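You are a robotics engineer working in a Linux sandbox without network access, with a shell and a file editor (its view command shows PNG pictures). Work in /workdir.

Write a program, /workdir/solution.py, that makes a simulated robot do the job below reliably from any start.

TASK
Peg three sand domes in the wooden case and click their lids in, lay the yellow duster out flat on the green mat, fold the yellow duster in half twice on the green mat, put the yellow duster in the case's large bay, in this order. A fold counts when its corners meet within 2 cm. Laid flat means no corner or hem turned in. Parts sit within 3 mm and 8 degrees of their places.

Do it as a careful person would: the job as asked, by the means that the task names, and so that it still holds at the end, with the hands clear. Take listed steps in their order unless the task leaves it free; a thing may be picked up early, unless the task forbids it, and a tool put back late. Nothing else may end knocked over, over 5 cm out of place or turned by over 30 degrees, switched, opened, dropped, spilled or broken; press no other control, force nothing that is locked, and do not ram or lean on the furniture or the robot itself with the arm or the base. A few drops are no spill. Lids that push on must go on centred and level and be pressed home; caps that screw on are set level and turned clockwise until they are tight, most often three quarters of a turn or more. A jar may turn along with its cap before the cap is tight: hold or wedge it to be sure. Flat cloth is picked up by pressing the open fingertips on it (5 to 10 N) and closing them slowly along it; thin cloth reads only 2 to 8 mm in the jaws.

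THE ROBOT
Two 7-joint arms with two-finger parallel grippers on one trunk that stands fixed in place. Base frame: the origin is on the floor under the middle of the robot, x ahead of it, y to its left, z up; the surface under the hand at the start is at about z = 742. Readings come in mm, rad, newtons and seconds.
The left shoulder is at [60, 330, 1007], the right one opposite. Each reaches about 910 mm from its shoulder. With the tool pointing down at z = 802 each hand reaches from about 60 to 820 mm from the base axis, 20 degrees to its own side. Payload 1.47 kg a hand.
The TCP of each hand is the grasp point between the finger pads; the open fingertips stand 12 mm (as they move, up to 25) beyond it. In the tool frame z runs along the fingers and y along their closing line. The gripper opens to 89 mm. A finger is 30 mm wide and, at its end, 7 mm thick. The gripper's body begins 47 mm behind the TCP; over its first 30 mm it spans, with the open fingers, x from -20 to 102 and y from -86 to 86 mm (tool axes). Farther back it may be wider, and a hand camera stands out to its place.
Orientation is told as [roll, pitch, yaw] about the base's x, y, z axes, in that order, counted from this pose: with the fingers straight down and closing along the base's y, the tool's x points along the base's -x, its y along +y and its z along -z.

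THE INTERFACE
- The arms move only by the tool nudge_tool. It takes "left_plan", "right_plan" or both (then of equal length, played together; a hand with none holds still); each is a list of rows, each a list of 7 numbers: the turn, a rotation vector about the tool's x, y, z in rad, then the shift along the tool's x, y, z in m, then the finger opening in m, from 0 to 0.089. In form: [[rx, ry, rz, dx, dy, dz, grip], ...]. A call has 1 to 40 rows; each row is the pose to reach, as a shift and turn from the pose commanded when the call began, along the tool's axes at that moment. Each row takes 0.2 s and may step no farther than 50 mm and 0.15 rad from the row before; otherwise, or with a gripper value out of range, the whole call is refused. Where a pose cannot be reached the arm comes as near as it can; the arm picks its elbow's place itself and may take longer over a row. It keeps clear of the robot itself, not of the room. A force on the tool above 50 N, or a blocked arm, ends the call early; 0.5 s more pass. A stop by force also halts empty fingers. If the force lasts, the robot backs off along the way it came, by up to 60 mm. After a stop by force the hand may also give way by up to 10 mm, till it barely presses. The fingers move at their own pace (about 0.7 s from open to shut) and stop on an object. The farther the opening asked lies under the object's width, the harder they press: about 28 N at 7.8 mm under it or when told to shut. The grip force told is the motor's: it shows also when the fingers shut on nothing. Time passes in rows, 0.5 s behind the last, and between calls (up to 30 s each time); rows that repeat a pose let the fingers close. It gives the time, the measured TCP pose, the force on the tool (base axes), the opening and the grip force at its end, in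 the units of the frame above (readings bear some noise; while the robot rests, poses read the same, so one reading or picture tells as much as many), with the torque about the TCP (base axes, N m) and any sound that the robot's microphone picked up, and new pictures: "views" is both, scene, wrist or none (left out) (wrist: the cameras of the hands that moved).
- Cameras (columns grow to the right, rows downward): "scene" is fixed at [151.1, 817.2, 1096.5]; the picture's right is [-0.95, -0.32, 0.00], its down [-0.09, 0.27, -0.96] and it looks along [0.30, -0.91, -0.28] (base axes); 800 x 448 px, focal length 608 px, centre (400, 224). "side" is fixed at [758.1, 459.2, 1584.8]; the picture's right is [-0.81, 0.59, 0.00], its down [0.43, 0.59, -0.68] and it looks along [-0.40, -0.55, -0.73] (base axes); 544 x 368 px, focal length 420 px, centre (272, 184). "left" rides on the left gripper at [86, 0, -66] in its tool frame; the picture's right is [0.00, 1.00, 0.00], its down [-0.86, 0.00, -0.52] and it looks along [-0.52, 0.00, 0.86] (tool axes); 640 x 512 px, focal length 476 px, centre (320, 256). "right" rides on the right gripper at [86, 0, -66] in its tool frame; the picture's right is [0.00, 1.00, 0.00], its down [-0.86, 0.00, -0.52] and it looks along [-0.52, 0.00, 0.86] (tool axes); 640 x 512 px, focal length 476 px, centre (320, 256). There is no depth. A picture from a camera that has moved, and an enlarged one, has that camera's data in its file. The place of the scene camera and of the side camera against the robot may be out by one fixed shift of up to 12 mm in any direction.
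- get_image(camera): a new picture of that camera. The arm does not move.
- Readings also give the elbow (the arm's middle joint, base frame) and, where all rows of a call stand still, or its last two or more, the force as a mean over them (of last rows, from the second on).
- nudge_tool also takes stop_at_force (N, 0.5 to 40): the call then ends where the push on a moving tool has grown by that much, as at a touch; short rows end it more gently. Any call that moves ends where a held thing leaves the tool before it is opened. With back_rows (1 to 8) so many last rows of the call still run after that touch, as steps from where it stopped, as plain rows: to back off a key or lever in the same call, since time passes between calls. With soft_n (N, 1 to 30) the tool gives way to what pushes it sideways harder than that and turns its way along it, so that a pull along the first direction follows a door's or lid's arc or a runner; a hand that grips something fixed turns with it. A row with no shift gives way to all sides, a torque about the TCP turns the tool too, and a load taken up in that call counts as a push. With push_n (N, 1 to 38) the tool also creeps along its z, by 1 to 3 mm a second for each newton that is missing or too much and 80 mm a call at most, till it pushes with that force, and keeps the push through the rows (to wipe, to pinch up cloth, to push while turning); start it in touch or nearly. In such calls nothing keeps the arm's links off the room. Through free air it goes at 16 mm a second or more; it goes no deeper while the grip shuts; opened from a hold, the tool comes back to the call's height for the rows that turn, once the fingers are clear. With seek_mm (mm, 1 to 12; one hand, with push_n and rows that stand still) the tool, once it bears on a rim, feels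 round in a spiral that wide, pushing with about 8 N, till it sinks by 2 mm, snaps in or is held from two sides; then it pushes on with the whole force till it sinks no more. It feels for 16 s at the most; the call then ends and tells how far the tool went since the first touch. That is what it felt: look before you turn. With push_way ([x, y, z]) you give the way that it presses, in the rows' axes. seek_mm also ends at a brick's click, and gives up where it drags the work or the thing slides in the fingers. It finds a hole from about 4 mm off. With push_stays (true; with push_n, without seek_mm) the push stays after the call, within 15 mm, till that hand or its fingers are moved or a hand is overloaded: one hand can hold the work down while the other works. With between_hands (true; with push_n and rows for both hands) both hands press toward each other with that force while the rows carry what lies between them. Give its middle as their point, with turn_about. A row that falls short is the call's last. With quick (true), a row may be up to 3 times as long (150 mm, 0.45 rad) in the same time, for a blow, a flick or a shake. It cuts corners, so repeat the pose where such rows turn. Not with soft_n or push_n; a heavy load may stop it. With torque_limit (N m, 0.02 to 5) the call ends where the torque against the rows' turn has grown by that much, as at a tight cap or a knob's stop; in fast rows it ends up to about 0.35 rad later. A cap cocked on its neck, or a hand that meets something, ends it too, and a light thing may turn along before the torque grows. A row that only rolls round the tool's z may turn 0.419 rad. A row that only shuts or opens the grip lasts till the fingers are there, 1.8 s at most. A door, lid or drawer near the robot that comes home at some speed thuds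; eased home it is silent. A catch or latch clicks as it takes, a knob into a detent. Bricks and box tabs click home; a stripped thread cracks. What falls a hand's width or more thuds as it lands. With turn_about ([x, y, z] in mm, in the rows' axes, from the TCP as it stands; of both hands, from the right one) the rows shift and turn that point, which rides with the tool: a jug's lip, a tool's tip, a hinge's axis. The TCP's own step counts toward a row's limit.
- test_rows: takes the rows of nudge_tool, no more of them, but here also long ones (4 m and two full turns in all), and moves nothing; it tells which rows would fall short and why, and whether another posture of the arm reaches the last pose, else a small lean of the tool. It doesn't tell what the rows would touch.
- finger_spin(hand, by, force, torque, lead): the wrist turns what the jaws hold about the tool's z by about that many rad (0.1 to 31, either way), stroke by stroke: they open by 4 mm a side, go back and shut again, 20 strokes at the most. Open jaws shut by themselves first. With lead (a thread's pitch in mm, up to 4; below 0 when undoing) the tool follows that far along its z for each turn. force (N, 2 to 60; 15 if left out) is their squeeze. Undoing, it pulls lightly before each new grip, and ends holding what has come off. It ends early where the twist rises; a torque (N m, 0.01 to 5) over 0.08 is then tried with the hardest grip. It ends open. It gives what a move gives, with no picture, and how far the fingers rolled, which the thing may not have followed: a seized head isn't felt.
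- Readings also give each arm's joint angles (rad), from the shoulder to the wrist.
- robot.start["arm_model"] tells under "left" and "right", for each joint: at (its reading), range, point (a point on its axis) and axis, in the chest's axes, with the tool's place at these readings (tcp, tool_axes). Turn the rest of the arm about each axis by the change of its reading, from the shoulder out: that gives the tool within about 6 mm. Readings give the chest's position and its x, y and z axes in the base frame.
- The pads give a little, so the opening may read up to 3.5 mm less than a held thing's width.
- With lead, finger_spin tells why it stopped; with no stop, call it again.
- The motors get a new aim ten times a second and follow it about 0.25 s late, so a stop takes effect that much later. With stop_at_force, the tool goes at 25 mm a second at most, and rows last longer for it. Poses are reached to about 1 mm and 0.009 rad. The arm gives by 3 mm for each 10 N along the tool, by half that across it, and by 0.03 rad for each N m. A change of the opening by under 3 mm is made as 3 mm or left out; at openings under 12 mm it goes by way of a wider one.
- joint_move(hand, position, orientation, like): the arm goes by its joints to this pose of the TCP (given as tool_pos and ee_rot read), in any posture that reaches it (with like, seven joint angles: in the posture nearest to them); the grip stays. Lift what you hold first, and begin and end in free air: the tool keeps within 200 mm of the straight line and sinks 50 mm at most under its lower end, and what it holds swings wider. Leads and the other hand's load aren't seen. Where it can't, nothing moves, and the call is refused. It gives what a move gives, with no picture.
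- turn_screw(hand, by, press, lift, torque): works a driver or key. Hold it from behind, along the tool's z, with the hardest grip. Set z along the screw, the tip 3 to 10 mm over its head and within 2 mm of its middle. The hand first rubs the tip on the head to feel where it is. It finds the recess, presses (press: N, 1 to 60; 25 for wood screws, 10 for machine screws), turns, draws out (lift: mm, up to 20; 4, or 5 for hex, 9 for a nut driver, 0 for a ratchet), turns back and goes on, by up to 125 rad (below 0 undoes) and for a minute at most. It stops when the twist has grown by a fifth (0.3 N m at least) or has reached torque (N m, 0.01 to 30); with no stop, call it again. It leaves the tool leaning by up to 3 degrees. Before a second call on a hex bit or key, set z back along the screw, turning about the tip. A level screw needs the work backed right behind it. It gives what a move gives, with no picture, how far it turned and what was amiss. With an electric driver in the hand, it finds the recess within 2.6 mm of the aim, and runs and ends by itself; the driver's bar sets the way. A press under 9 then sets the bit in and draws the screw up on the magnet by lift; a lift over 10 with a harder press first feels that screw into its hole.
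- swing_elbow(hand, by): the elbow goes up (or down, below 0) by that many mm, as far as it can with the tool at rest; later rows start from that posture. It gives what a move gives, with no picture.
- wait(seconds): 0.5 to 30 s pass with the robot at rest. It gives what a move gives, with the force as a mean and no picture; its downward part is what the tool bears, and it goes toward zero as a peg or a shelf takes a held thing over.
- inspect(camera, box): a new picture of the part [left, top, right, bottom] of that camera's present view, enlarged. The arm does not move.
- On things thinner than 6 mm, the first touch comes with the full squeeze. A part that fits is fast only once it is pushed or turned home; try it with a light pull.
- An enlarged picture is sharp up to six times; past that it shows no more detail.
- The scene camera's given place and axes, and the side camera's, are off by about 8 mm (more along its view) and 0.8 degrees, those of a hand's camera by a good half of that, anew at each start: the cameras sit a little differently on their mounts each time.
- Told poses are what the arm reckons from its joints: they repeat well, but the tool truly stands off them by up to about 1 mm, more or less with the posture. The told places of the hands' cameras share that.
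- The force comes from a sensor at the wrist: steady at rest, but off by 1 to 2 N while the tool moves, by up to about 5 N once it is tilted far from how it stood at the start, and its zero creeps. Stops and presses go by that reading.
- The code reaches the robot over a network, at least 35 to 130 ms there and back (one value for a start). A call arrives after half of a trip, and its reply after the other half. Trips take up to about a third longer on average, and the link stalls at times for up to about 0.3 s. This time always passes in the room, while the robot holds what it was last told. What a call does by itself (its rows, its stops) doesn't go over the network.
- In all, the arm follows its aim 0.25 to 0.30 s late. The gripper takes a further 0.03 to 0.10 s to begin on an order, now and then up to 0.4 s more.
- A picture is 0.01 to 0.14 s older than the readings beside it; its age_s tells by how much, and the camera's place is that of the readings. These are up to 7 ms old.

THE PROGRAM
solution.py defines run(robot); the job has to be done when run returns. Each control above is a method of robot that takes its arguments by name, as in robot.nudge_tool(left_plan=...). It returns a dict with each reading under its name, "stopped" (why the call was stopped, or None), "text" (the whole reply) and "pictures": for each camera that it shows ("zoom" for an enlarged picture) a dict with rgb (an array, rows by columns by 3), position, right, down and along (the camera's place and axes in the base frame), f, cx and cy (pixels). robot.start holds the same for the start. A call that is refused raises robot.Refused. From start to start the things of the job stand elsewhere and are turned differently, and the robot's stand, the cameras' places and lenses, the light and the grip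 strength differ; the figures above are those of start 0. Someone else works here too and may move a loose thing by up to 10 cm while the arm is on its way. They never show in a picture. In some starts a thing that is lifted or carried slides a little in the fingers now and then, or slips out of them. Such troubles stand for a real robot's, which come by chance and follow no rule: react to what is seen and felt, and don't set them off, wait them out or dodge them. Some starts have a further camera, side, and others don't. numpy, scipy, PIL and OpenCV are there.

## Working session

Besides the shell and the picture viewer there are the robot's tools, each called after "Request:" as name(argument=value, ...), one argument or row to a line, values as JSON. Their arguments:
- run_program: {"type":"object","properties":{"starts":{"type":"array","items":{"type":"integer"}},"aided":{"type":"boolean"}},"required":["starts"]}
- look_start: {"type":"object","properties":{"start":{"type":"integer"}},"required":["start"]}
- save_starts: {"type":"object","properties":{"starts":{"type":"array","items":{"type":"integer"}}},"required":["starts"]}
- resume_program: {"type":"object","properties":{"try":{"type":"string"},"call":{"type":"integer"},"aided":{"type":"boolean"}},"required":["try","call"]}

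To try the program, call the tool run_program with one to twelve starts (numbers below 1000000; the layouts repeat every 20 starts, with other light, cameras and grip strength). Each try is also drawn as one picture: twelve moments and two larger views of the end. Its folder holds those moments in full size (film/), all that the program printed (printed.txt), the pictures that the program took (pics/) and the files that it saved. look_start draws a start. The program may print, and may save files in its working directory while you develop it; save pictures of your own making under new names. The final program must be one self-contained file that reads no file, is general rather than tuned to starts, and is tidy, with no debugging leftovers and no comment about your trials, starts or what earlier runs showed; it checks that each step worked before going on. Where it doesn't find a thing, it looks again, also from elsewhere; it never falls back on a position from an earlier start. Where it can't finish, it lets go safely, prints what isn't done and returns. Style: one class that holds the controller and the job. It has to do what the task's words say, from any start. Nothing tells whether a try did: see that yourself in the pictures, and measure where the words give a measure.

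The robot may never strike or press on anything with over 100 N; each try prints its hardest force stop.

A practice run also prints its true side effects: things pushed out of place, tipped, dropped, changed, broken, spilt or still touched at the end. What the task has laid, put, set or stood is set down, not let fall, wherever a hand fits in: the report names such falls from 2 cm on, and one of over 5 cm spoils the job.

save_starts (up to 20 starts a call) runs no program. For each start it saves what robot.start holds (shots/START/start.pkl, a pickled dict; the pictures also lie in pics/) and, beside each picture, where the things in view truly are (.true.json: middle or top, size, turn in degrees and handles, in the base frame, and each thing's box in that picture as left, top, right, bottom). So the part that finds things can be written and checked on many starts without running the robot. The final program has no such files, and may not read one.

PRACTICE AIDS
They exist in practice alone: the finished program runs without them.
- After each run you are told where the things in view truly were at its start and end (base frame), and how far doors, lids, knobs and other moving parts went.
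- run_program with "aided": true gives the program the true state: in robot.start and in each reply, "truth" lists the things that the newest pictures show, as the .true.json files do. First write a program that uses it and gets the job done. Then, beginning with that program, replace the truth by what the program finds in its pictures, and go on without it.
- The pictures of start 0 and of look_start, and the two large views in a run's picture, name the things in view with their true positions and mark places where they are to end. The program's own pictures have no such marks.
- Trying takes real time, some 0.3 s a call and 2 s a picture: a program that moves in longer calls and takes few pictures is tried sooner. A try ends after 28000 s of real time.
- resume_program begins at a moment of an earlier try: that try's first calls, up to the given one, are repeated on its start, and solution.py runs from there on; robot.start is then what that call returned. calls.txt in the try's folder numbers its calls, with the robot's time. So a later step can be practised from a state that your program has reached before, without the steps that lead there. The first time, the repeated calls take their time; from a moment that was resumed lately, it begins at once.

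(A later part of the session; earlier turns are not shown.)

```bash
cd /workdir; cat src/e_cloth.py
```

```text
    # ------------------------------------------------------------------ the duster: looking and pinching

    def rest_pose(self, hand):
        side = 1 if hand == 'left' else -1
        place = np.array([480.0, self.case[1] + 290 if side > 0 else max(self.wall + 230, self.case[1] - 400), 1040.0])
        return place, np.array([self.easy_yaw(hand, place), 0, 0]), 89

    def find_duster(self, name='top'):
        """Looks down on the mat beside the case, and again from elsewhere until the whole duster shows."""
        over = np.array([self.near_x + 180, self.case[1] - 305])
        for attempt in range(5):
            pose = self.view_pose('right', at(over, TABLE), 560, -1.5 * np.pi)
            self.travel({'left': self.rest_pose('left'), 'right': (*pose, 89)}, 860)
            for h in HANDS:
                self.tidy_arm(h)
            self.open_wide('right')
            shape = self.duster_shape(self.picture('right', name))
            self.cloth_truth()  #dbg
            if shape is not None and shape.cut is None:
                return shape
            self.log('look again', None if shape is None else shape.cut)  #dbg
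            aim = shape.cut if shape is not None else self.case[:2] + [100 * attempt - 100, -100]
            over = over + unit(aim - over) * 90
        raise Trouble('the duster is not to be seen whole')

    @staticmethod
    def spot(xy, ridge, inward, opening=40, play=0.0, neat=False, deeper=None, most=np.inf):
        """A place to pinch: the way its ridge will run (give or take play) and the way into the cloth. In a neat
        pinch the inner finger stays put, and the ridge is spread out afterwards. The spot moves by deeper for each
        mm more of opening; a pinch thicker than most has caught a second layer."""
        return SimpleNamespace(xy=xy, ridge=ridge, inward=inward, opening=opening, play=play, neat=neat, most=most,
                               deeper=inward / 2 if deeper is None else deeper, shut=xy + neat * inward * opening / 2)

    def pinch_poses(self, hand, spot):
        """The ways in which a hand can stand on a spot with its fingers' faces along the spot's ridge."""
        found, easy = [], self.easy_yaw(hand, spot.xy)
        floor = min(self.ground(spot.xy, 0), CASE_FLOOR)
        tips = UP * tip_length(spot.opening)
        fingers = tips + [[x, s * (spot.opening / 2 + y), z] for x in (-16, 16) for s in (-1, 1) for y, z in ((8, 0), (20, -25))]
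        for half_turn, off in itertools.product((0, 1, -1), (0, 0.25, -0.25, 0.5, -0.5, 0.8, -0.8, 1.2, -1.2, 1.57)):
            if abs(off) <= spot.play:
                yaw = easy + wrap(spot.ridge - easy, np.pi) + half_turn * np.pi + off
                pose = self.best_pose(hand, at(spot.xy, floor), yaw, leans=np.outer(np.arange(-12, 16) * -0.05, heading(yaw)))
                pose.cost = 2 * pose.cost + abs(off) + 0.15 * abs(yaw - easy)
                axes = axes_of(pose.attitude)
                pose.place = pose.place + axes @ (FINGERTIP - tips)
                outer = pose.place + fingers @ axes.T
                if pose.lack < 6 and (self.ground(outer[:, :2], 6) <= np.maximum(outer[:, 2], floor)).all():
                    found.append(pose)
        return sorted(found, key=lambda pose: pose.cost)[:5]

    def hover(self, openings, ways, clear=45):
        """Brings the hands over the first poses of their ways, ready to follow them."""
        self.travel({h: (*self.free_pose(h, way[0].place + UP * clear, way[0].attitude), openings[h]) for h, way in ways.items()}, 850)
        for h, way in ways.items():
            self.mind_elbow(h, [(pose.place, pose.attitude) for pose in way] + [(way[-1].place + UP * 60, way[-1].attitude)])

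    def gather(self, poses, openings, drifts):
        """Presses the open fingertips down at these poses, shuts them slowly and lifts them a little. Meanwhile each
        hand moves by its drift times the way of a finger."""
        hands = list(poses)
        self.play({h: [(pose.place + UP * 25, pose.attitude, openings[h]), (pose.place + UP * 5, None, None)]
                   for h, pose in poses.items()}, step=25)
        self.shift(hands, 0, push_n=8, hold=3)
        self.say('press', hands)  #dbg
        steps = int(max(openings[h] for h in hands) // 9)
        self.play({h: [(self.place[h] + drifts[h] * (openings[h] - w) / 2, None, w)
                       for w in np.linspace(openings[h], 12, steps)[1:]] for h in hands}, hold=1, push_n=8)
        stalled = hands
        for drift, opening in ((5, 7), (0, 0), (0, 0)):
            self.play({h: [(self.place[h] + UP * 3 + drifts[h] * drift, None, opening), (None, None, None), (None, None, 0)] for h in stalled})
            self.say('shut', stalled)  #dbg
            stalled = [h for h in stalled if self.read(h, 'finger_force') < 14 and self.read(h, 'width') > 5]
            if not stalled:
                break
        self.lift(hands, 25)
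        self.say('lifted', hands)  #dbg

    def pinch(self, spots, ways, clear=45, tries=4):
        """Pinches up a ridge of cloth at each spot. A hand that misses tries again with a larger bite, and one that
        has caught two layers with a smaller one."""
        hands, bites = list(spots), dict.fromkeys(spots, 0.0)
        self.hover({h: spots[h].opening for h in hands}, ways, clear)
        for h, spot in spots.items():
            spot.outer = -np.sign(axes_of(ways[h][0].attitude)[:2, 1] @ spot.inward)
        for attempt in range(tries):
            self.gather({h: SimpleNamespace(place=ways[h][0].place + at(spots[h].deeper * bites[h], 0), attitude=ways[h][0].attitude)
                         for h in hands}, {h: spots[h].opening + bites[h] for h in hands},
                        {h: -self.outward(h, spots[h]) * spots[h].neat for h in hands})
            widths = {h: self.read(h, 'width') for h in hands}
            hands = [h for h in hands if widths[h] < 1.8 or (widths[h] > spots[h].most and attempt < 2)]
            if not hands:
                return
            self.log('MISS', hands, widths)  #dbg
            for h in hands:
                bites[h] += -8 if widths[h] >= 1.8 else 8 if bites[h] >= 0 else 5
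            held = {h: spots[h] for h in hands if self.holds(h)}
            if held:
                self.shift(held, -UP * 24, step=13)
                self.spread(held)
        raise Trouble('a pinch missed')

    def outward(self, hand, spot):
        return axes_of(self.attitude[hand])[:, 1] * spot.outer

    def lift(self, hands, by):
        """Raises the hands, also where something slips from them on the way."""
        try:
            self.play({h: [(*self.free_pose(h, self.place[h] + UP * by, self.attitude[h]), None)] if by > 30
                       else [(self.place[h] + UP * by, None, None)] for h in hands}, step=15)
        except Trouble as trouble:
            if 'left the tool' not in str(trouble):
                raise

    def holds(self, hand):
        return self.grip[hand] < 5 and self.read(hand, 'width') > 0.6

    def spread(self, spots):
        """Undoes pinches: the fingers press and open, in a neat pinch the outer one alone."""
        self.shift(spots, 0, push_n=4, hold=3)
        self.play({h: [(self.place[h] + self.outward(h, spot) * spot.neat * w / 2, None, w)
                       for w in np.linspace(14, min(spot.opening + 8, 89), 4)] for h, spot in spots.items()}, hold=1, push_n=4)

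    def release(self, spots, onward=None):
        """Lets go of cloth that lies: the ridges are spread out, or else tipped over by that much in the way of the drag."""
        self.play({h: [(self.place[h] - UP * 10 - self.outward(h, spot) * 5 * spot.neat, None, None)] for h, spot in spots.items()}, step=7)
        if onward is None:
            self.spread(spots)
        else:
            self.play({h: [(None, None, 20), (self.place[h] + UP * 6, None, None),
                           (*self.free_pose(h, self.place[h] + at(onward, 9), self.attitude[h]), None)] for h in spots}, step=14)
        if self.mode['film']: self.true_corners('open'); [self.zoom(h, self.fingertip(h), 50, 'open') for h in spots]  #dbg
        self.lift(list(spots), 45)

    def let_go(self):
        """Lays whatever cloth the hands still hold on the middle of the mat, opens them and lifts them clear."""
        holding = [h for h in HANDS if self.holds(h)]
        if len(holding) == 1 and self.fingertip(holding[0])[2] > TABLE + 120:
            other = HANDS[holding[0] == 'left']
            self.travel({other: self.rest_pose(other)}, 860)
            above = at([self.near_x + 170, self.left_y - 130], self.fingertip(holding[0])[2])
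            pose = self.best_pose(holding[0], above, self.attitude[holding[0]][0])
            self.play({holding[0]: [(pose.place, pose.attitude, None)]}, step=35)
        for h in holding:
            tip = self.fingertip(h)
            pose = self.best_pose(h, at(tip, self.ground(tip[:2], 25) + 25), self.attitude[h][0])
            self.play({h: [(pose.place, pose.attitude, None)]}, step=35)
        for h in holding:
            self.shift([h], 0, grip=30, hold=1)
            self.lift([h], 45)

    # ------------------------------------------------------------------ the duster: laying

    def lay_by_one(self, spot):
        """Hangs the duster from one spot and drags it out on the mat, so that a corner trails on the left.
        Gives the place where the hand let go, or None if the spot is out of reach."""
        start, end = np.array([self.near_x + 50, self.left_y - 15]), np.array([self.near_x + 290, self.left_y - 360])
        best = None
        for pose in self.pinch_poses('right', spot):
            yaw = pose.attitude[0]
            turn = np.clip(self.easy_yaw('right', end) - yaw, -1, 1)
            way = [self.best_pose('right', tip, yaw + turn * s) for s, tip in
                   ((0.2, at(spot.xy, TABLE + 230)), (1, at(start, TABLE + 455)),
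                    (1, at((start + end) / 2, TABLE + 230)), (1, at(end, TABLE + 18)))]
            cost = pose.cost + sum(p.cost for p in way) / 4
            if max(p.lack for p in way) < 15 and (best is None or cost < best[0]):
                best = cost, pose, way
        if best is None:
            return None
        _, pose, way = best
        self.pinch({'right': spot}, {'right': [pose] + way}, clear=90)
        self.play({'right': [(p.place, p.attitude, None) for p in way[:2]]}, hold=2)
        self.play({'right': [(p.place, p.attitude, None) for p in way[2:]]}, step=38)
        self.say('laid', ['right'])  #dbg
        self.release({'right': spot}, unit(end - start) * 22)
        return end

    @staticmethod
    def lay(end, drag, length, longest, tip=None, from_left=False):
        """A two-handed lay: where it ends, whether it is dragged away from the robot (1) or towards it (-1), the
        length that hangs below the hands, the most that may lie between them, and how far the pinches are tipped over."""
        return SimpleNamespace(end=np.array(end), drag=np.array([drag, 0.0]), length=length, longest=longest, tip=tip, from_left=from_left)

    @staticmethod
    def stations(held, lay, span):
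        """The stations from the pinch up to where the cloth hangs, and from there down to where it lies."""
        middle, angle = (held['left'] + held['right']) / 2, bearing(held['left'] - held['right'])
        turn = wrap(np.pi / 2 - angle)
        end = lay.end - [0, span / 2 * lay.from_left]
        hang = end - lay.drag * (lay.length + 30)
        up = [(middle + (hang - middle) * onward ** 2, angle + turn * onward, TABLE + 25 + lay.length * rise, turn * onward)
              for onward, rise in ((0.25, 0.34), (0.5, 0.68), (0.75, 1), (1, 1))]
        down = [(hang + (end - hang) * s, angle + turn, TABLE + height, turn) for s, height in
                ((0, lay.length + 22), (0.33, lay.length * 0.7), (0.66, lay.length * 0.36), (0.9, 28), (1, 13))]
        return up, down

    def pair_way(self, hand, yaw, stations, span):
        """A hand's poses at stations (middle, direction from right to left, height, turn from the pinch)."""
        return [self.best_pose(hand, at(middle + SIGN[hand] * heading(angle) * span / 2, z), yaw + turn) for middle, angle, z, turn in stations]

    def plan_pair(self, spots, lay=None):
        """Chooses how two hands stand on their spots so that both can follow the whole lay; None if they cannot."""
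        held = {h: spots[h].shut for h in HANDS}
        near = norm(held['left'] - held['right'])
        choices = {}
        for h in HANDS:
            choices[h] = []
            for pose in self.pinch_poses(h, spots[h]):
                way = [pose]
                for part, span in enumerate((near, max(near, lay.longest - 8)) if lay else ()):
                    way += self.pair_way(h, pose.attitude[0], self.stations(held, lay, span)[part], span)
                if max(p.lack for p in way) < 15:
                    choices[h].append((pose.cost + np.mean([p.cost for p in way]), way))
        best = None
        for (left_cost, left), (right_cost, right) in itertools.product(*choices.values()):
            gap = min(self.arms_gap(a, b) for a, b in zip(left, right))
            cost = left_cost + right_cost + max(20 - gap, 0) / 20
            if gap > -2 and (best is None or cost < best.cost):
                best = SimpleNamespace(cost=cost, gap=gap, spots=spots, lay=lay, ways={'left': left, 'right': right})
        return best

    def lay_by_two(self, plan, slack=1.0):
        """Pinches, hangs the duster taut between the hands and drags it down onto its place."""
        spots, lay = plan.spots, plan.lay
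        self.log('plan cost %.2f gap %.0f' % (plan.cost, plan.gap))  #dbg
        self.pinch(spots, plan.ways)
        yaws = {h: plan.ways[h][0].attitude[0] for h in HANDS}
        held = {h: self.fingertip(h)[:2] for h in HANDS}
        span = norm(held['left'] - held['right']) - slack

        def follow(stations, **options):
            self.carry_cloth({h: self.pair_way(h, yaws[h], stations, span) for h in HANDS}, **options)

        up = self.stations(held, lay, max(span, lay.longest - 40))[0]
        follow(up, step=40, hold=1)
        self.say('up', HANDS)  #dbg
        if lay.longest > span:
            slack, span = span, lay.longest
            follow(up[-1:], stop_at_force=2.5)
            self.say('taut from %.0f to %.0f' % (slack, norm(self.fingertip('left') - self.fingertip('right'))), HANDS)  #dbg
            span = max(slack, norm(self.fingertip('left') - self.fingertip('right')) - 8)
        down = self.stations(held, lay, span)[1]
        follow(down[:1], hold=2)
        if self.mode['film']: self.picture('left', 'hang'); self.picture('right', 'hang'); self.cloth_truth()  #dbg
        follow(down[1:], step=32)
        self.say('laid', HANDS)  #dbg
        self.release(spots, lay.tip and lay.drag * lay.tip)

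    def both_ways(self, a, b):
        """Two places as (left hand's, right hand's), the likelier order first."""
        middle = (a.point + b.point) / 2
        across = perp(sum(unit(middle - self.shoulder[h][:2]) for h in HANDS))
        return [(a, b), (b, a)][::1 if (a.point - b.point) @ across > 0 else -1]

    # ------------------------------------------------------------------ the duster: unfolding

    def tip_near(self, shape, index):
        """The outline's tip at this index, or a blunt one made there."""
        point = shape.line[index]
        near = [t for t in shape.tips if norm(t.point - point) < 22]
        if not near:
            near = [SimpleNamespace(index=index, point=point, real=0.0, blunt=10.0, inward=unit(shape.centre - point))]
            shape.tips += near
        return min(near, key=lambda t: norm(t.point - point))

    def plan_ends(self, shape, head):
        """A lay by the corner that trailed behind one hand and by the duster's other end."""
        first = self.tip_near(shape, np.argmax(norm(shape.line - head)))
        last = self.tip_near(shape, np.argmax(norm(shape.line - first.point)))
        for left, right in self.both_ways(first, last):
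            across = unit(left.point - right.point)
            spots = {h: self.spot(t.point + unit(t.inward + s * across) * 28, bearing(across), s * across, play=1.57)
                     for h, t, s in (('left', left, -1), ('right', right, 1))}
            plan = self.plan_pair(spots, self.lay([self.near_x + 25, self.left_y - 20], -1, 0.92 * SIDE, 1.35 * SIDE, 22, True))
            if plan:
                plan.likely = [(np.array([1, 0]), 1.0)] + [
                    (unit([-0.3, s]), 0.8 if t is first else 0.35) for t, s in ((left, 1), (right, -1))]
                return plan
        return None

    def plan_hem(self, shape, likely, over):
        """A lay by two neighbouring corners. The outline's tips may be where a fold meets a hem; likely tells in
        which ways the last lay has put true corners outermost, and how surely."""
        openness = np.clip((shape.area / DUSTER.prod() - 0.5) / 0.3, 0.25, 0.8)
        known = [(self.tip_near(shape, np.argmax(shape.line @ way)), value) for way, value in likely]
        for tip in shape.tips:
            tip.trust = max([openness * tip.real] + [value + 0.3 * tip.real for t, value in known if t is tip])
        found = []
        for a, b in itertools.permutations(shape.tips, 2):
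            between = np.roll(shape.line, -a.index, 0)[:(b.index - a.index) % len(shape.line)]
            chord = norm(b.point - a.point)
            if 0.6 * SIDE < chord < 1.12 * SIDE and 2 * len(between) < 1.4 * chord:
                bow = abs(cross(between - a.point, unit(b.point - a.point))).max()
                found.append((a.trust + b.trust - bow / 80 - max(abs(chord - 0.97 * SIDE) - 20, 0) / 100, a, b))
        for score, a, b in sorted(found, key=lambda f: -f[0]):
            self.log('hem', np.round(a.point), np.round(b.point), round(score, 2), round(a.real, 1), round(b.real, 1))  #dbg
            inward = perp(unit(b.point - a.point))
            plans = [self.plan_drag(left, right, inward, over, 3.2 if openness < 0.3 else np.inf) for left, right in self.both_ways(a, b) if score > 0.7]
            if any(plans):
                return min(filter(None, plans), key=lambda plan: plan.cost + 0.5 * plan.lay.drag[0])
        return None

    def plan_drag(self, left, right, inward, over, most):
        """A lay with the hem ahead, and with the same face up unless the duster is to be turned over."""
        across = unit(left.point - right.point)
        onward = np.sign(cross(across, inward)) * (-1 if over else 1)
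        spots = {'left': self.corner_spot(left, -across, inward, most), 'right': self.corner_spot(right, across, inward, most)}
        x = self.near_x + 15 + 30 * over if onward < 0 else max(self.near_x - 25, self.mat[0] + 20) + SIDE + 15 - 30 * over
        plan = self.plan_pair(spots, self.lay([x, self.left_y - SIDE / 2 - 22], onward, SIDE - 15, SIDE - 20, 50 if over else None))
        if plan:
            plan.likely = [(unit([-onward, s]), 0.7) for s in (0.8, -0.8)] + [
                (unit([onward, s]), min(0.4, 0.4 * tip.trust)) for tip, s in ((left, 1), (right, -1))]
        return plan

    def corner_spot(self, tip, along, inward, most):
        if tip.real > 0.5:
            return self.spot(tip.corner + along * 30 + inward * 15, bearing(inward), along, 40, 0.5, True, along / 2 + 0.7 * inward, most)
        into = unit(2 * tip.inward + inward + along)
        return self.spot(tip.point + into * 32, bearing(perp(into)), into, play=1.2, neat=True)

    def single_spots(self, shape, anywhere):
        """Spots to hang the duster from: the outline's far tips, unless anywhere will do, then any part of its rim."""
        for tip in sorted(shape.tips, key=lambda t: -norm(t.point - shape.centre) * self.random.uniform(0.6, 1)) * (not anywhere):
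            yield self.spot(tip.point + tip.inward * 26, bearing(tip.inward), tip.inward, play=1.57)
        for point in self.random.permutation(shape.line[::15]):
            inward = unit(shape.centre - point)
            yield self.spot(point + inward * 26, bearing(inward), inward, play=1.57)

    def pull_hem(self, square, way):
        """Presses two fingertips on the corners of the far hem (way 1) or the near one (-1), and draws them outward
        and apart. Tells whether they were in reach."""
        k = int(np.argmax((square.corners + np.roll(square.corners, -1, 0))[:, 0] * way))
        corners = np.roll(square.corners, -k, 0)
        inward = perp(unit(corners[1] - corners[0]))
        ends = [SimpleNamespace(point=p, blunt=b) for p, b in zip(corners[:2], np.roll(square.blunt, -k))]
        left, right = self.both_ways(*ends)[0]
        across = unit(left.point - right.point)
        spots = {h: self.spot(end.point + unit(inward - s * across) * (17 + end.blunt), bearing(inward), inward, 0, play=0.8)
                 for h, end, s in (('left', left, 1), ('right', right, -1))}
        plan = self.plan_pair(spots)
        if plan is None:
            return False
        room = corners[:2, 0].min() - self.near_x + 5 if way < 0 else self.near_x + 410 - corners[:2, 0].max()
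        onward = -inward * np.clip(room, 0, 75)
        apart = across * (max(square.sides[k - 2] - square.sides[k], 0) + left.blunt + right.blunt + 8) / 2
        for h, s in zip(HANDS, (1, -1)):
            attitude = plan.ways[h][0].attitude
            plan.ways[h].append(self.best_pose(h, at(spots[h].xy + onward + s * apart, TABLE), attitude[0], attitude[1:],
                                               np.outer(np.arange(-15, 16) * 0.05, heading(attitude[0]))))
        self.hover(dict.fromkeys(HANDS, 0), plan.ways)
        self.play({h: [(start.place + UP * 5, start.attitude, None)] for h, (start, _) in plan.ways.items()}, step=22)
        self.shift(HANDS, 0, push_n=4, hold=3)
        self.say('press', HANDS)  #dbg
        self.play({h: [(self.place[h] + end.place - start.place, end.attitude, None)] for h, (start, end) in plan.ways.items()},
                  step=12, hold=1, push_n=4)
        self.say('pulled', HANDS)  #dbg
        self.lift(HANDS, 45)
        return True

    def short_lines(self, square):
        """Lines across the duster, as the points where they leave its outline; those that lack the most length first."""
        a, b, c, d = square.corners
        shares = np.linspace(0.07, 0.93, 5)[:, None]
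        longer = square.sides[::2].max() > square.sides[1::2].max()
        lines = [(a, c, norm(c - a) + 3), (b, d, norm(d - b) + 3)]
        for (p, q, r, s), length in zip(((a, b, d, c), (b, c, a, d)), DUSTER[::1 if longer else -1]):
            lines += [(u, v, length) for u, v in zip(p + shares * (q - p), r + shares * (s - r))]
        found = []
        for u, v, length in lines:
            near = square.line[abs(cross(square.line - u, unit(v - u))) < 5]
            if len(near) > 1:
                ends = near[[(near @ (v - u)).argmin(), (near @ (v - u)).argmax()]]
                found.append((length - norm(ends[1] - ends[0]), ends))
        self.log('lacks', [round(f[0]) for f in found])  #dbg
        return [ends for lack, ends in sorted(found, key=lambda f: -f[0]) if lack > 8]

    def stroke_ways(self, ends):
        """The hands' poses from within the duster out over both ends of a line; None if there is no room for them."""
        ends = min((dict(zip(HANDS, ends[::way])) for way in (1, -1)), key=lambda e: sum(norm(e[h] - self.shoulder[h][:2]) ** 4 for h in HANDS))
        points, yaws, self.end = {}, {}, dict.fromkeys(HANDS, 0)
        for h, other in (HANDS, HANDS[::-1]):
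            out, easy = unit(ends[h] - ends[other]), self.easy_yaw(h, ends[h])
            beyond = [xy for xy in ends[h] + np.arange(-20, 46, 5)[:, None] * out if self.ground(xy, 24) == TABLE and xy[0] > self.mat[0] + 10]
            if not beyond:
                return None
            points[h] = np.array([at(xy, TABLE + z) for xy, z in zip([ends[h] - 60 * out, beyond[-1]] * 2, (2.5, 1.5, 80, 40))])
            yaws[h] = easy + wrap(bearing(perp(out)) - easy, np.pi)
        try:
            return self.stance(points, yaws)
        except Trouble:
            return None

    def stroke(self, square):
        """Brushes outward over both ends of the duster's shortest line, to open what is turned in on top there.
        Each time the other hand holds the duster down. Tells whether there was such a line."""
        ways = next(filter(None, map(self.stroke_ways, self.short_lines(square))), None)
        if ways is None:
            return False
        self.hover(dict.fromkeys(HANDS, 0), ways)
        for h, other in (HANDS, HANDS[::-1]):
            self.play({g: [(way[0].place + UP * z, None, None) for z in (40, 3)] for g, way in ways.items()}, step=25, hold=1)
            self.shift([other], -UP * 3, push_n=6, hold=3)
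            self.say('held', HANDS)  #dbg
            self.play({h: [(pose.place, None, None) for pose in ways[h][:2]]}, step=12, hold=1)
            self.say('stroked', HANDS)  #dbg
            self.lift(HANDS, 40)
        return True

    @staticmethod
    def flaw(square):
        """By how many mm the outline falls short of that of a flat rectangle."""
        if square is None:
            return np.inf
        return max(square.wavy, square.blunt.max() - 2, abs(square.sides[:2] - square.sides[2:]).max() / 2, square.skew / 5,
                   DUSTER.sum() + 4 - square.sides.sum() / 2)

    def flatten(self):
        """Works the duster open by turns of hanging and dragging it, then smooths it; gives its outline. What stays
        turned in is underneath, and comes on top when the duster is turned over."""
        head, likely, chores, before = None, [], [], np.inf
        hangs = closed_lays = open_lays = 0
        for turn in range(self.mode['rounds']):
            try:
                shape = self.find_duster()
                square = self.square_of(shape)
                flaw = self.flaw(square)
                self.log('ROUND after %.0f' % flaw, 'area', round(shape.area), square and ('sides', np.round(square.sides).tolist(), 'wavy', round(square.wavy), 'blunt', np.round(square.blunt).tolist(), 'skew', round(square.skew)))  #dbg
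                if flaw < 7 + min(open_lays + 2 * (not chores), 4):
                    if square.centre[0] < self.near_x + 205 or not self.pull_hem(square, -1):
                        return square
                    self.log('DO nearer')  #dbg
                    continue
                if chores[:1] == ['again'] and flaw > before - 3:
                    chores = [chore for chore in chores if chore != 'again']
                done, before = False, flaw
                while chores and flaw < 65 and not done:
                    chore = chores.pop(0)
                    done = self.stroke(square) if chore in ('stroke', 'again') else (chore > 0 or flaw < 25) and self.pull_hem(square, chore)
                if done:
                    self.log('DO', chore)  #dbg
                    continue
                closed_lays = 0 if shape.area > 0.7 * DUSTER.prod() else closed_lays
                open_lays = open_lays + 1 if flaw < 45 else 0
                if head is not None:
                    plan, slack = self.plan_ends(shape, head), 25
                else:
                    plan, slack = self.plan_hem(shape, likely, open_lays % 3 == self.mode['over']) if closed_lays < 2 else None, 4
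                self.log('DO', 'one' if plan is None else 'hem%+d' % plan.lay.drag[0] + ' over' * bool(plan.lay.tip) if head is None else 'ends')  #dbg
                hem, head, likely, chores = head is None, None, [], []
                if plan:
                    closed_lays += hem
                    self.lay_by_two(plan, slack)
                    likely, strokes = plan.likely, ['stroke', 'again', 'again']
                    chores = strokes + [1, -1] if plan.lay.tip else [1] + strokes + [-1] if plan.lay.drag[0] < 0 else []
                else:
                    hangs, closed_lays = hangs + 1, 0
                    head = next((end for end in map(self.lay_by_one, self.single_spots(shape, hangs % 2 == 0)) if end is not None), None)
            except Trouble as trouble:
                self.log('TROUBLE', trouble)  #dbg
                self.let_go()
        raise Trouble('the duster does not come flat')
```

```bash
cd /workdir; cat src/e_fold.py
```

```text
    # ------------------------------------------------------------------ the duster: folding and stowing

    @staticmethod
    def corner_of(outline, guess, onward, outward, within=(55, 55)):
        """The corner of an outline near guess that points these two ways; None if it has none there."""
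        points = (outline - guess) @ np.stack([onward, outward], 1)
        points = points[(abs(points) < within).all(1)]
        if len(points) < 15:
            return None
        back = points[points.sum(1).argmax()] - points
        edges = [points[(back[:, 1 - k] > 2) & (back[:, 1 - k] < 32) & (back[:, k] < 9), k] for k in (0, 1)]
        return guess + np.percentile(edges[0], 80) * onward + np.percentile(edges[1], 80) * outward if min(map(len, edges)) > 3 else None

    def outline_seen(self, hand, name=None):
        """Where a hand's camera sees the duster border on the mat, taking it to lie flat."""
        pic = self.picture(hand, name)
        mask = self.duster_mask(pic)
        if mask is None:
            return np.zeros((0, 2))
        red, _, _ = self.tints(pic)
        beside_mat = cv2.dilate(((red < 0.15) & (mask == 0)).astype(np.uint8), np.ones((9, 9), np.uint8))
        pixels = np.concatenate(cv2.findContours(mask, cv2.RETR_EXTERNAL, cv2.CHAIN_APPROX_NONE)[0])[:, 0]
        pixels = pixels[(pixels > 1).all(1) & (pixels < np.array(mask.shape[::-1]) - 2).all(1) & (beside_mat[pixels[:, 1], pixels[:, 0]] > 0)]
        return on_plane(pic, pixels, TABLE + 2)[:, :2]

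    def hem_of(self, square, way):
        """The side of the duster that faces this way, with each hand's corner of it."""
        k = int(np.argmax((square.corners + np.roll(square.corners, -1, 0)) @ way))
        ends = np.roll(square.corners, -k, 0)[:2]
        inward = perp(unit(ends[1] - ends[0]))
        hem = SimpleNamespace(inward=inward, across=perp(inward) * np.sign(perp(inward) @ [-1, 1]),
                              length=square.sides[1 - k % 2::2].mean(), corners={})
        for h, end in zip(HANDS, sorted(ends, key=lambda end: -end @ hem.across)):
            corner = self.corner_of(square.line, end, -inward, SIGN[h] * hem.across)
            hem.corners[h] = end if corner is None else corner
        hem.breadth = norm(hem.corners['left'] - hem.corners['right'])
        return hem

    def pose_at(self, hand, point, attitude, opening=0):
        """The pose, or array of poses, with the holding end of the fingertips at point, and no part of them lower."""
        axes, end = axes_of(attitude), self.end[hand]
        rise = PAD / 2 * (abs(axes[..., 2, :1]) + end * axes[..., 2, :1]) + (opening / 2 + 7) * abs(axes[..., 2, 1:2])
        return SimpleNamespace(place=point - axes @ [end * PAD / 2, 0, tip_length(opening)] + UP * rise, attitude=attitude)

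    def facing(self, hand, place, way, bias=0.0):
        """The yaw that turns the fingertips' holding ends this way, or the nearest that the wrist allows."""
        easy = self.easy_yaw(hand, place)
        return easy + np.clip(bias + wrap(bearing(-self.end[hand] * way) - easy - bias), -2.75, 2.75)

    def astride(self, hand, corner, into, depth, opening, bias):
        """The most upright pose with a fingertip on either side of a corner, their holding ends lowest."""
        yaw = self.facing(hand, corner, into, bias)
        attitudes = np.c_[np.full(13, yaw), np.outer(np.linspace(0.08, 0.68, 13), self.end[hand] * heading(yaw))]
        places = self.pose_at(hand, at(corner + into * depth, TABLE), attitudes, opening).place
        lack = self.misfit(hand, places, attitudes)
        k = np.argmin(lack + np.arange(13))
        self.log('astride', hand, np.round(attitudes[k], 2), round(lack[k]))  #dbg
        if lack[k] > 12:
            raise Trouble('a corner is out of reach')
        return SimpleNamespace(place=places[k], attitude=attitudes[k])

    def leanings(self, hand, points, yaw, lean, level=False):
        """The attitudes nearest to a lean in which a hand passes through points, their costs, and the arm at
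        each point. Level, both fingertips stay at one height."""
        leans = np.outer(np.arange(-16, 17) * 0.05, heading(yaw)) if level else LEANS[::2]
        attitudes = np.c_[np.full(len(leans), yaw), leans]
        poses = self.pose_at(hand, np.tile(points, (len(attitudes), 1)), np.repeat(attitudes, len(points), 0))
        lack = self.misfit(hand, poses.place, poses.attitude).reshape(len(attitudes), -1).max(1)
        cost = ((leans - lean) ** 2).sum(1) + lack / 15 + 3 * (lack > 15)
        best = np.argsort(cost)[:150]
        return attitudes[best], cost[best], [self.arm(hand, poses.place[best * len(points) + k], attitudes[best]).balls for k in range(len(points))]

    def stance(self, points, yaws, lean=0.0, level=False):
        """The poses in which both hands pass through their points, leaning apart as nearly so much as they can,
        clear of each other and the room."""
        across = unit((points['left'][-1] - points['right'][-1])[:2])
        (left, left_cost, left_arms), (right, right_cost, right_arms) = (
            self.leanings(h, points[h], yaws[h], -SIGN[h] * across * lean, level) for h in HANDS)
        gap = np.min([(cdist(a.reshape(-1, 3), b.reshape(-1, 3)).reshape(len(a), len(RADII), len(b), -1) - RADII[:, None, None] - RADII).min((1, 3))
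                      for a, b in zip(left_arms, right_arms)], 0)
        cost = left_cost[:, None] + right_cost + np.maximum(18 - gap, 0) / 20 + 3 * (gap < 0)
        i, k = np.unravel_index(cost.argmin(), cost.shape)
        self.log('stance cost %.2f gap %.0f' % (cost[i, k], gap[i, k]), np.round([left[i], right[k]], 2).tolist())  #dbg
        if cost[i, k] > 3:
            raise Trouble('the duster is out of reach')
        return {h: [self.pose_at(h, point, attitude) for point in points[h]] for h, attitude in zip(HANDS, (left[i], right[k]))}

    @staticmethod
    def abreast(corners, inward, inset, stations):
        """Both hands' points, inset from two corners, at stations given as (how far inward, how high)."""
        across = unit(corners['left'] - corners['right'])
        return {h: np.array([at(corners[h] - SIGN[h] * across * inset + inward * u, z) for u, z in stations]) for h in HANDS}

    def carry_cloth(self, ways, **options):
        self.play({h: [(pose.place, pose.attitude, None) for pose in way] for h, way in ways.items()}, **options)
        if not all(self.holds(h) for h in ways):
            raise Trouble('the duster slipped')

    def first_fold(self, square):
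        """Hangs the duster by its left hem, lays its lower half out to the right and brings that hem back over it,
        aiming at the corners that the hands see there."""
        hem, held, inset, self.end = self.hem_of(square, np.array([0, 1.0])), 16, 50, dict.fromkeys(HANDS, 0)
        spots = {h: self.spot(hem.corners[h] + hem.inward * held - SIGN[h] * hem.across * 30, bearing(hem.inward),
                              -SIGN[h] * hem.across, neat=True) for h in HANDS}
        inward, across = np.array([0, -1.0]), np.array([-1.0, 0])
        origin = np.array([self.near_x + 35, self.left_y - 45])
        start = {'left': origin, 'right': origin - across * hem.breadth}
        half, hang = hem.length / 2, TABLE + hem.length - 60

        def stance(corners, inward, stations, level=False, inset=inset):
            yaws = {h: self.easy_yaw(h, corners[h]) + wrap(bearing(inward) - self.easy_yaw(h, corners[h])) for h in HANDS}
            return self.stance(self.abreast(corners, inward, inset, stations), yaws, level=level)

        taking = stance(hem.corners, hem.inward, [(held, TABLE)], True, 30)
        legs = [stance(start, inward, stations) for stations in (
            [(-10, hang - 120), (-75, hang + 12)], [(-75, hang + 2), (20, hang - 16), (80, hang - 32)],
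            [(145, hang - 75), (half + 30, TABLE + half - 50), (half - 30, TABLE + 0.58 * half)], [(held + 60, TABLE + 48)])]
        if self.mode['film']: self.true_corners('before')  #dbg
        self.pinch(spots, {h: [self.pose_at(h, at(spots[h].xy, TABLE), taking[h][0].attitude, spots[h].opening)]
                           + [leg[h][-1] for leg in legs] for h in HANDS}, tries=1)
        for attempt in range(3):
            for leg, hold in zip(legs, (3, 0, 0, 1)):
                self.carry_cloth(leg, step=30, hold=hold)
            goal = {h: self.corner_of(self.outline_seen(h, 'corner'), start[h] + inward * 30, -inward, SIGN[h] * across, (90, 30)) for h in HANDS}
            self.log('corners', np.round(origin), round(hem.breadth), goal)  #dbg
            self.true_corners('look')  #dbg
            if all(corner is not None for corner in goal.values()):
                line = goal['left'] - goal['right']
                if abs(norm(line) - hem.breadth) < 14 and abs(line @ inward) < 25 and (goal['left'] - origin) @ inward < 60:
                    break
            self.log('RELAY')  #dbg
        else:
            raise Trouble('the lower corners do not lie out')
        inward, inset = perp(unit(line)), inset + (norm(line) - hem.breadth) / 2
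        self.carry_cloth(stance(goal, inward, [(held + 4, TABLE + 24), (held, TABLE + 18)], True, inset), step=14, hold=1)
        self.say('end', HANDS)  #dbg
        self.true_corners('end')  #dbg
        self.release(spots)

    def take_corners(self, hem, grips, legs, turn=0.0):
        """Squeezes all layers of a hem's corners up between the fingers, one hand after the other, standing so that
        they can follow these legs and turn outward by so much."""
        self.travel({'right': self.rest_pose('right')}, 860)
        for h in HANDS:
            corner, into = hem.corners[h], unit(hem.inward - SIGN[h] * hem.across)
            for depth, opening in grips:
                pose = self.astride(h, corner, into, depth, opening, -SIGN[h] * turn / 2)
                if h == 'right':
                    self.make_way(pose)
                self.hover({h: opening}, {h: [pose] + [leg[h][-1] for leg in legs]}, 35)
                seen = self.corner_of(self.outline_seen(h, 'astride'), corner, -hem.inward, SIGN[h] * hem.across, (40, 40))
                self.log('corner', h, depth, opening, np.round(corner), None if seen is None else np.round(seen))  #dbg
                if seen is not None:
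                    pose.place, corner = pose.place + at(seen - corner, 0), seen
                self.gather({h: pose}, {h: opening}, {h: at(into, 0) * 0.35})
                self.true_corners('pinched'); self.zoom(h, self.fingertip(h), 50, 'pinched')  #dbg
                if self.holds(h):
                    break
            else:
                raise Trouble('a corner was missed')

    def make_way(self, pose):
        """Leans the left hand about its fingertips until the right one has room at this pose."""
        tip, away = self.fingertip('left'), unit(self.fingertip('left') - pose.place)[:2]
        for lean in np.arange(0, 0.8, 0.1):
            leant = self.best_pose('left', tip, self.attitude['left'][0], -away * lean, flat=False)
            if self.arms_gap(leant, pose) > 30:
                break
        self.log('way', round(lean, 1), round(self.arms_gap(leant, pose)))  #dbg
        self.carry_cloth({'left': [leant]})

    def set_free(self, hem, stroke):
        """Opens the hands, draws them outward over the corners by stroke, and lifts them."""
        self.say('end', HANDS)  #dbg
        self.true_corners('end')  #dbg
        if self.mode['film']: [self.zoom(h, self.fingertip(h), 60, 'end') for h in HANDS]  #dbg
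        self.play({h: [(self.place[h] + UP * 13 * abs(axes_of(self.attitude[h])[2, 1]), None, 26)] for h in HANDS}, hold=3)
        if self.mode['film']: self.true_corners('open')  #dbg
        ways = {h: [self.place[h] + at((SIGN[h] * hem.across - 0.25 * hem.inward) * stroke, z) for z in (0, 45)] for h in HANDS}
        for k, step in enumerate((12, 25)):
            self.play({h: [(*self.free_pose(h, ways[h][k], self.attitude[h]), None)] for h in HANDS}, step=step)
        self.true_corners('freed')  #dbg

    def smooth(self, hem, side, floor, hand='right'):
        """Strokes the loose corners on this side of a hem outward with the shut fingertips, and pats them down."""
        corner, into = hem.corners[side], unit(hem.inward - SIGN[side] * hem.across)
        other = HANDS[hand == 'left']
        self.end, easy = {hand: 0}, self.easy_yaw(hand, corner)
        points = np.array([at(corner + into * u, floor + z) for u, z in ((80, 28), (55, 13), (35, 8), (12, 7))])
        attitude = self.leanings(hand, points, easy + wrap(bearing(perp(into)) - easy, np.pi), 0.0)[0][0]
        way = [self.pose_at(hand, point, attitude) for point in points]
        self.travel({other: self.rest_pose(other)}, 860)
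        self.hover({hand: 0}, {hand: way}, 30)
        self.play({hand: [(pose.place, pose.attitude, None) for pose in way]}, step=14)
        self.say('stroked', [hand])  #dbg
        if self.mode['film']: self.true_corners('stroked'); self.zoom(hand, self.fingertip(hand), 60, 'stroked')  #dbg
        self.shift([hand], 0, push_n=3, hold=4)
        self.say('patted', [hand])  #dbg
        self.lift([hand], 60)
        self.true_corners('smoothed'); self.zoom(hand, at(corner, floor), 60, 'smoothed')  #dbg

    def second_fold(self, square):
        """Lifts the near end over onto the far one, aiming at the corners that the hands see there. The hands lean
        apart and turn outward by half a turn, so that the corners point onward again."""
        hem, far = (self.hem_of(square, np.array([way, 0.0])) for way in (-1, 1))
        held, self.end = 22, {'left': -1, 'right': 1}
        half, arm = hem.length / 2, hem.length / 2 - held
        route = [(-half - 0.8 * arm, 0.45 * arm, 31, 0.2, 0.45), (-half - 0.35 * arm, 0.8 * arm, 33, 0.45, 0.7),
                 (-half + 0.15 * arm, 0.85 * arm, 38, 0.7, 0.9), (-half + 0.6 * arm, 0.62 * arm, 38, 1, 0.9),
                 (-held - 8, 42, 38, 1, 0.9), (-held, 16, 38, 1, 0.9)]

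        def stance(u, height, inset, turned, lean):
            points = self.abreast(far.corners, hem.inward, inset, [(u, TABLE + height)])
            yaws = {h: self.facing(h, points[h][0], heading(bearing(hem.inward) + SIGN[h] * np.pi * (turned - 0.25)),
                                   SIGN[h] * np.pi * (turned - 0.5)) for h in HANDS}
            return self.stance(points, yaws, lean)

        legs = [stance(*station) for station in route]
        self.take_corners(hem, ((20, 66), (24, 74), (28, 82)), legs, np.pi)
        self.carry_cloth({h: [leg[h][0] for leg in legs[:4]] for h in HANDS}, step=25, hold=1)
        for h in HANDS:
            seen = self.corner_of(self.outline_seen(h, 'corner'), far.corners[h], -far.inward, SIGN[h] * far.across, (40, 35))
            self.log('far', h, np.round(far.corners[h]), seen)  #dbg
            far.corners[h] = far.corners[h] if seen is None else seen
        for station in route[4:]:
            self.carry_cloth(stance(*station), step=14, hold=1)
        self.set_free(far, 45)
        self.smooth(far, 'left', TABLE)

    def slide(self, square, goal):
        """Presses the open fingertips on the folded duster and slides its middle to goal."""
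        self.end, easy = {'right': 0}, self.easy_yaw('right', square.centre)
        way = unit(goal - square.centre)
        points = np.array([at(xy + way * 20, TABLE) for xy in (square.centre, goal)])
        attitude = self.leanings('right', points, easy + wrap(bearing(way) - easy, np.pi), 0.0, True)[0][0]
        start, end = (self.pose_at('right', point, attitude, 70) for point in points)
        self.hover({'right': 70}, {'right': [start, end]}, 50)
        self.play({'right': [(start.place + UP * 12, start.attitude, None)]}, step=20)
        self.shift(['right'], 0, push_n=4, hold=4)
        self.say('press', ['right'])  #dbg
        self.shift(['right'], end.place - start.place, step=14, hold=1, push_n=4)
        self.say('slid', ['right'])  #dbg
        self.lift(['right'], 50)

    def stow(self, square):
        """Hangs the folded duster by its loose corners and lays it in the bay from the divider on."""
        hem, held, inset = self.hem_of(square, np.array([1.0, 0])), 28, 44
        self.end = dict.fromkeys(HANDS, -1)
        bay = SimpleNamespace(inward=-heading(self.case[2]), across=perp(heading(self.case[2])), corners={
            h: placed([BAY_OFFSET + hem.length / 2 + 4, SIGN[h] * hem.breadth / 2], self.case) for h in HANDS})
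        hang = CASE_FLOOR + hem.length - held

        def stance(side, stations):
            points = self.abreast(side.corners, side.inward, inset, stations)
            return self.stance(points, {h: self.facing(h, points[h][-1], side.inward - SIGN[h] * side.across) for h in HANDS}, 0.4)

        legs = [stance(hem, [(held + 10, TABLE + 55)]), stance(hem, [(held + 45, hang - 20), (held + 75, hang + 50)]),
                stance(bay, [(hem.length - 15, hang + 50)]), stance(bay, [(hem.length - 10, hang + 5), (hem.length - 45, hang - 25)]),
                stance(bay, [(held + 45, hang - 65), (held + 10, CASE_FLOOR + 36), (held, CASE_FLOOR + 16)])]
        self.true_corners('before')  #dbg
        self.take_corners(hem, ((26, 76), (30, 84), (36, 88)), legs)
        for leg, step in zip(legs, (20, 25, 25, 15, 15)):
            self.carry_cloth(leg, step=step, hold=1)
            self.say('leg', HANDS)  #dbg
            if self.mode['film']: self.true_corners('leg'); self.peek(self.fingertip('right') - UP * 60, 150, 'leg')  #dbg
        self.set_free(bay, 20)
        self.smooth(bay, 'left', CASE_FLOOR, 'left')

    def folded(self, shape, size, name):
        """The outline of the folded duster, if it has this size (along x, along y); layers that do not meet would
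        make it larger."""
        square = shape and self.square_of(shape)
        if square is None:
            raise Trouble('the duster is not folded square')
        along_x = int(abs(unit(square.corners[1] - square.corners[0])[0]) < 0.7)
        over = np.array([square.sides[along_x::2], square.sides[1 - along_x::2]]) - np.array(size)[:, None]
        self.log('FOLDED', name, np.round(size), 'over', np.round(over).tolist(), 'wavy', round(square.wavy), 'blunt', np.round(square.blunt).tolist(), 'skew', round(square.skew)); self.gaps(name)  #dbg
        if over.max() > 30 or over.min() < -35 or square.wavy > 25:
            raise Trouble("the duster's corners do not meet")
        return square

    def duster_in_bay(self, size):
        middle = placed([BAY_OFFSET, 0], self.case)
        self.travel({'left': (*self.view_pose('left', at(middle, TABLE), 400, -1.5 * np.pi), 89), 'right': self.rest_pose('right')}, 860)
        pic = self.picture('left', 'bay')
        self.case = self.refine_box(pic, CASE_HALF, CASE_TOP, self.case)
        square = self.folded(self.duster_shape(pic, CASE_FLOOR + 6), size, 'bay')
        self.log('in bay', np.round(abs(local(square.line, self.case) - [BAY_OFFSET, 0]).max(0)))  #dbg
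        if abs(local(square.line, self.case) - [BAY_OFFSET, 0]).max() > BAY_HALF + 3:
            raise Trouble('the duster hangs over the rim of the bay')

    def put_duster_away(self):
        """Lays the duster flat, folds it twice and stows it; where a step goes wrong, it begins anew."""
        for _ in range(self.mode['attempts']):
            try:
                square = self.flatten()
                self.log('FLAT')  #dbg
                size = DUSTER[::1 if self.hem_of(square, np.array([0, 1.0])).breadth < SIDE else -1]
                self.first_fold(square)
                self.second_fold(self.folded(self.find_duster('fold1'), size / [1, 2], 'fold1'))
                self.slide(self.folded(self.find_duster('fold2'), size / 2, 'fold2'), np.array([self.near_x + 90, self.left_y - 85]))
                self.look_over()
                self.stow(self.folded(self.find_duster('slid'), size / 2, 'slid'))
                self.duster_in_bay(size / 2)
                return True
            except Trouble as trouble:
                self.log('TROUBLE!', trouble)  #dbg
                self.let_go()
        return False
```

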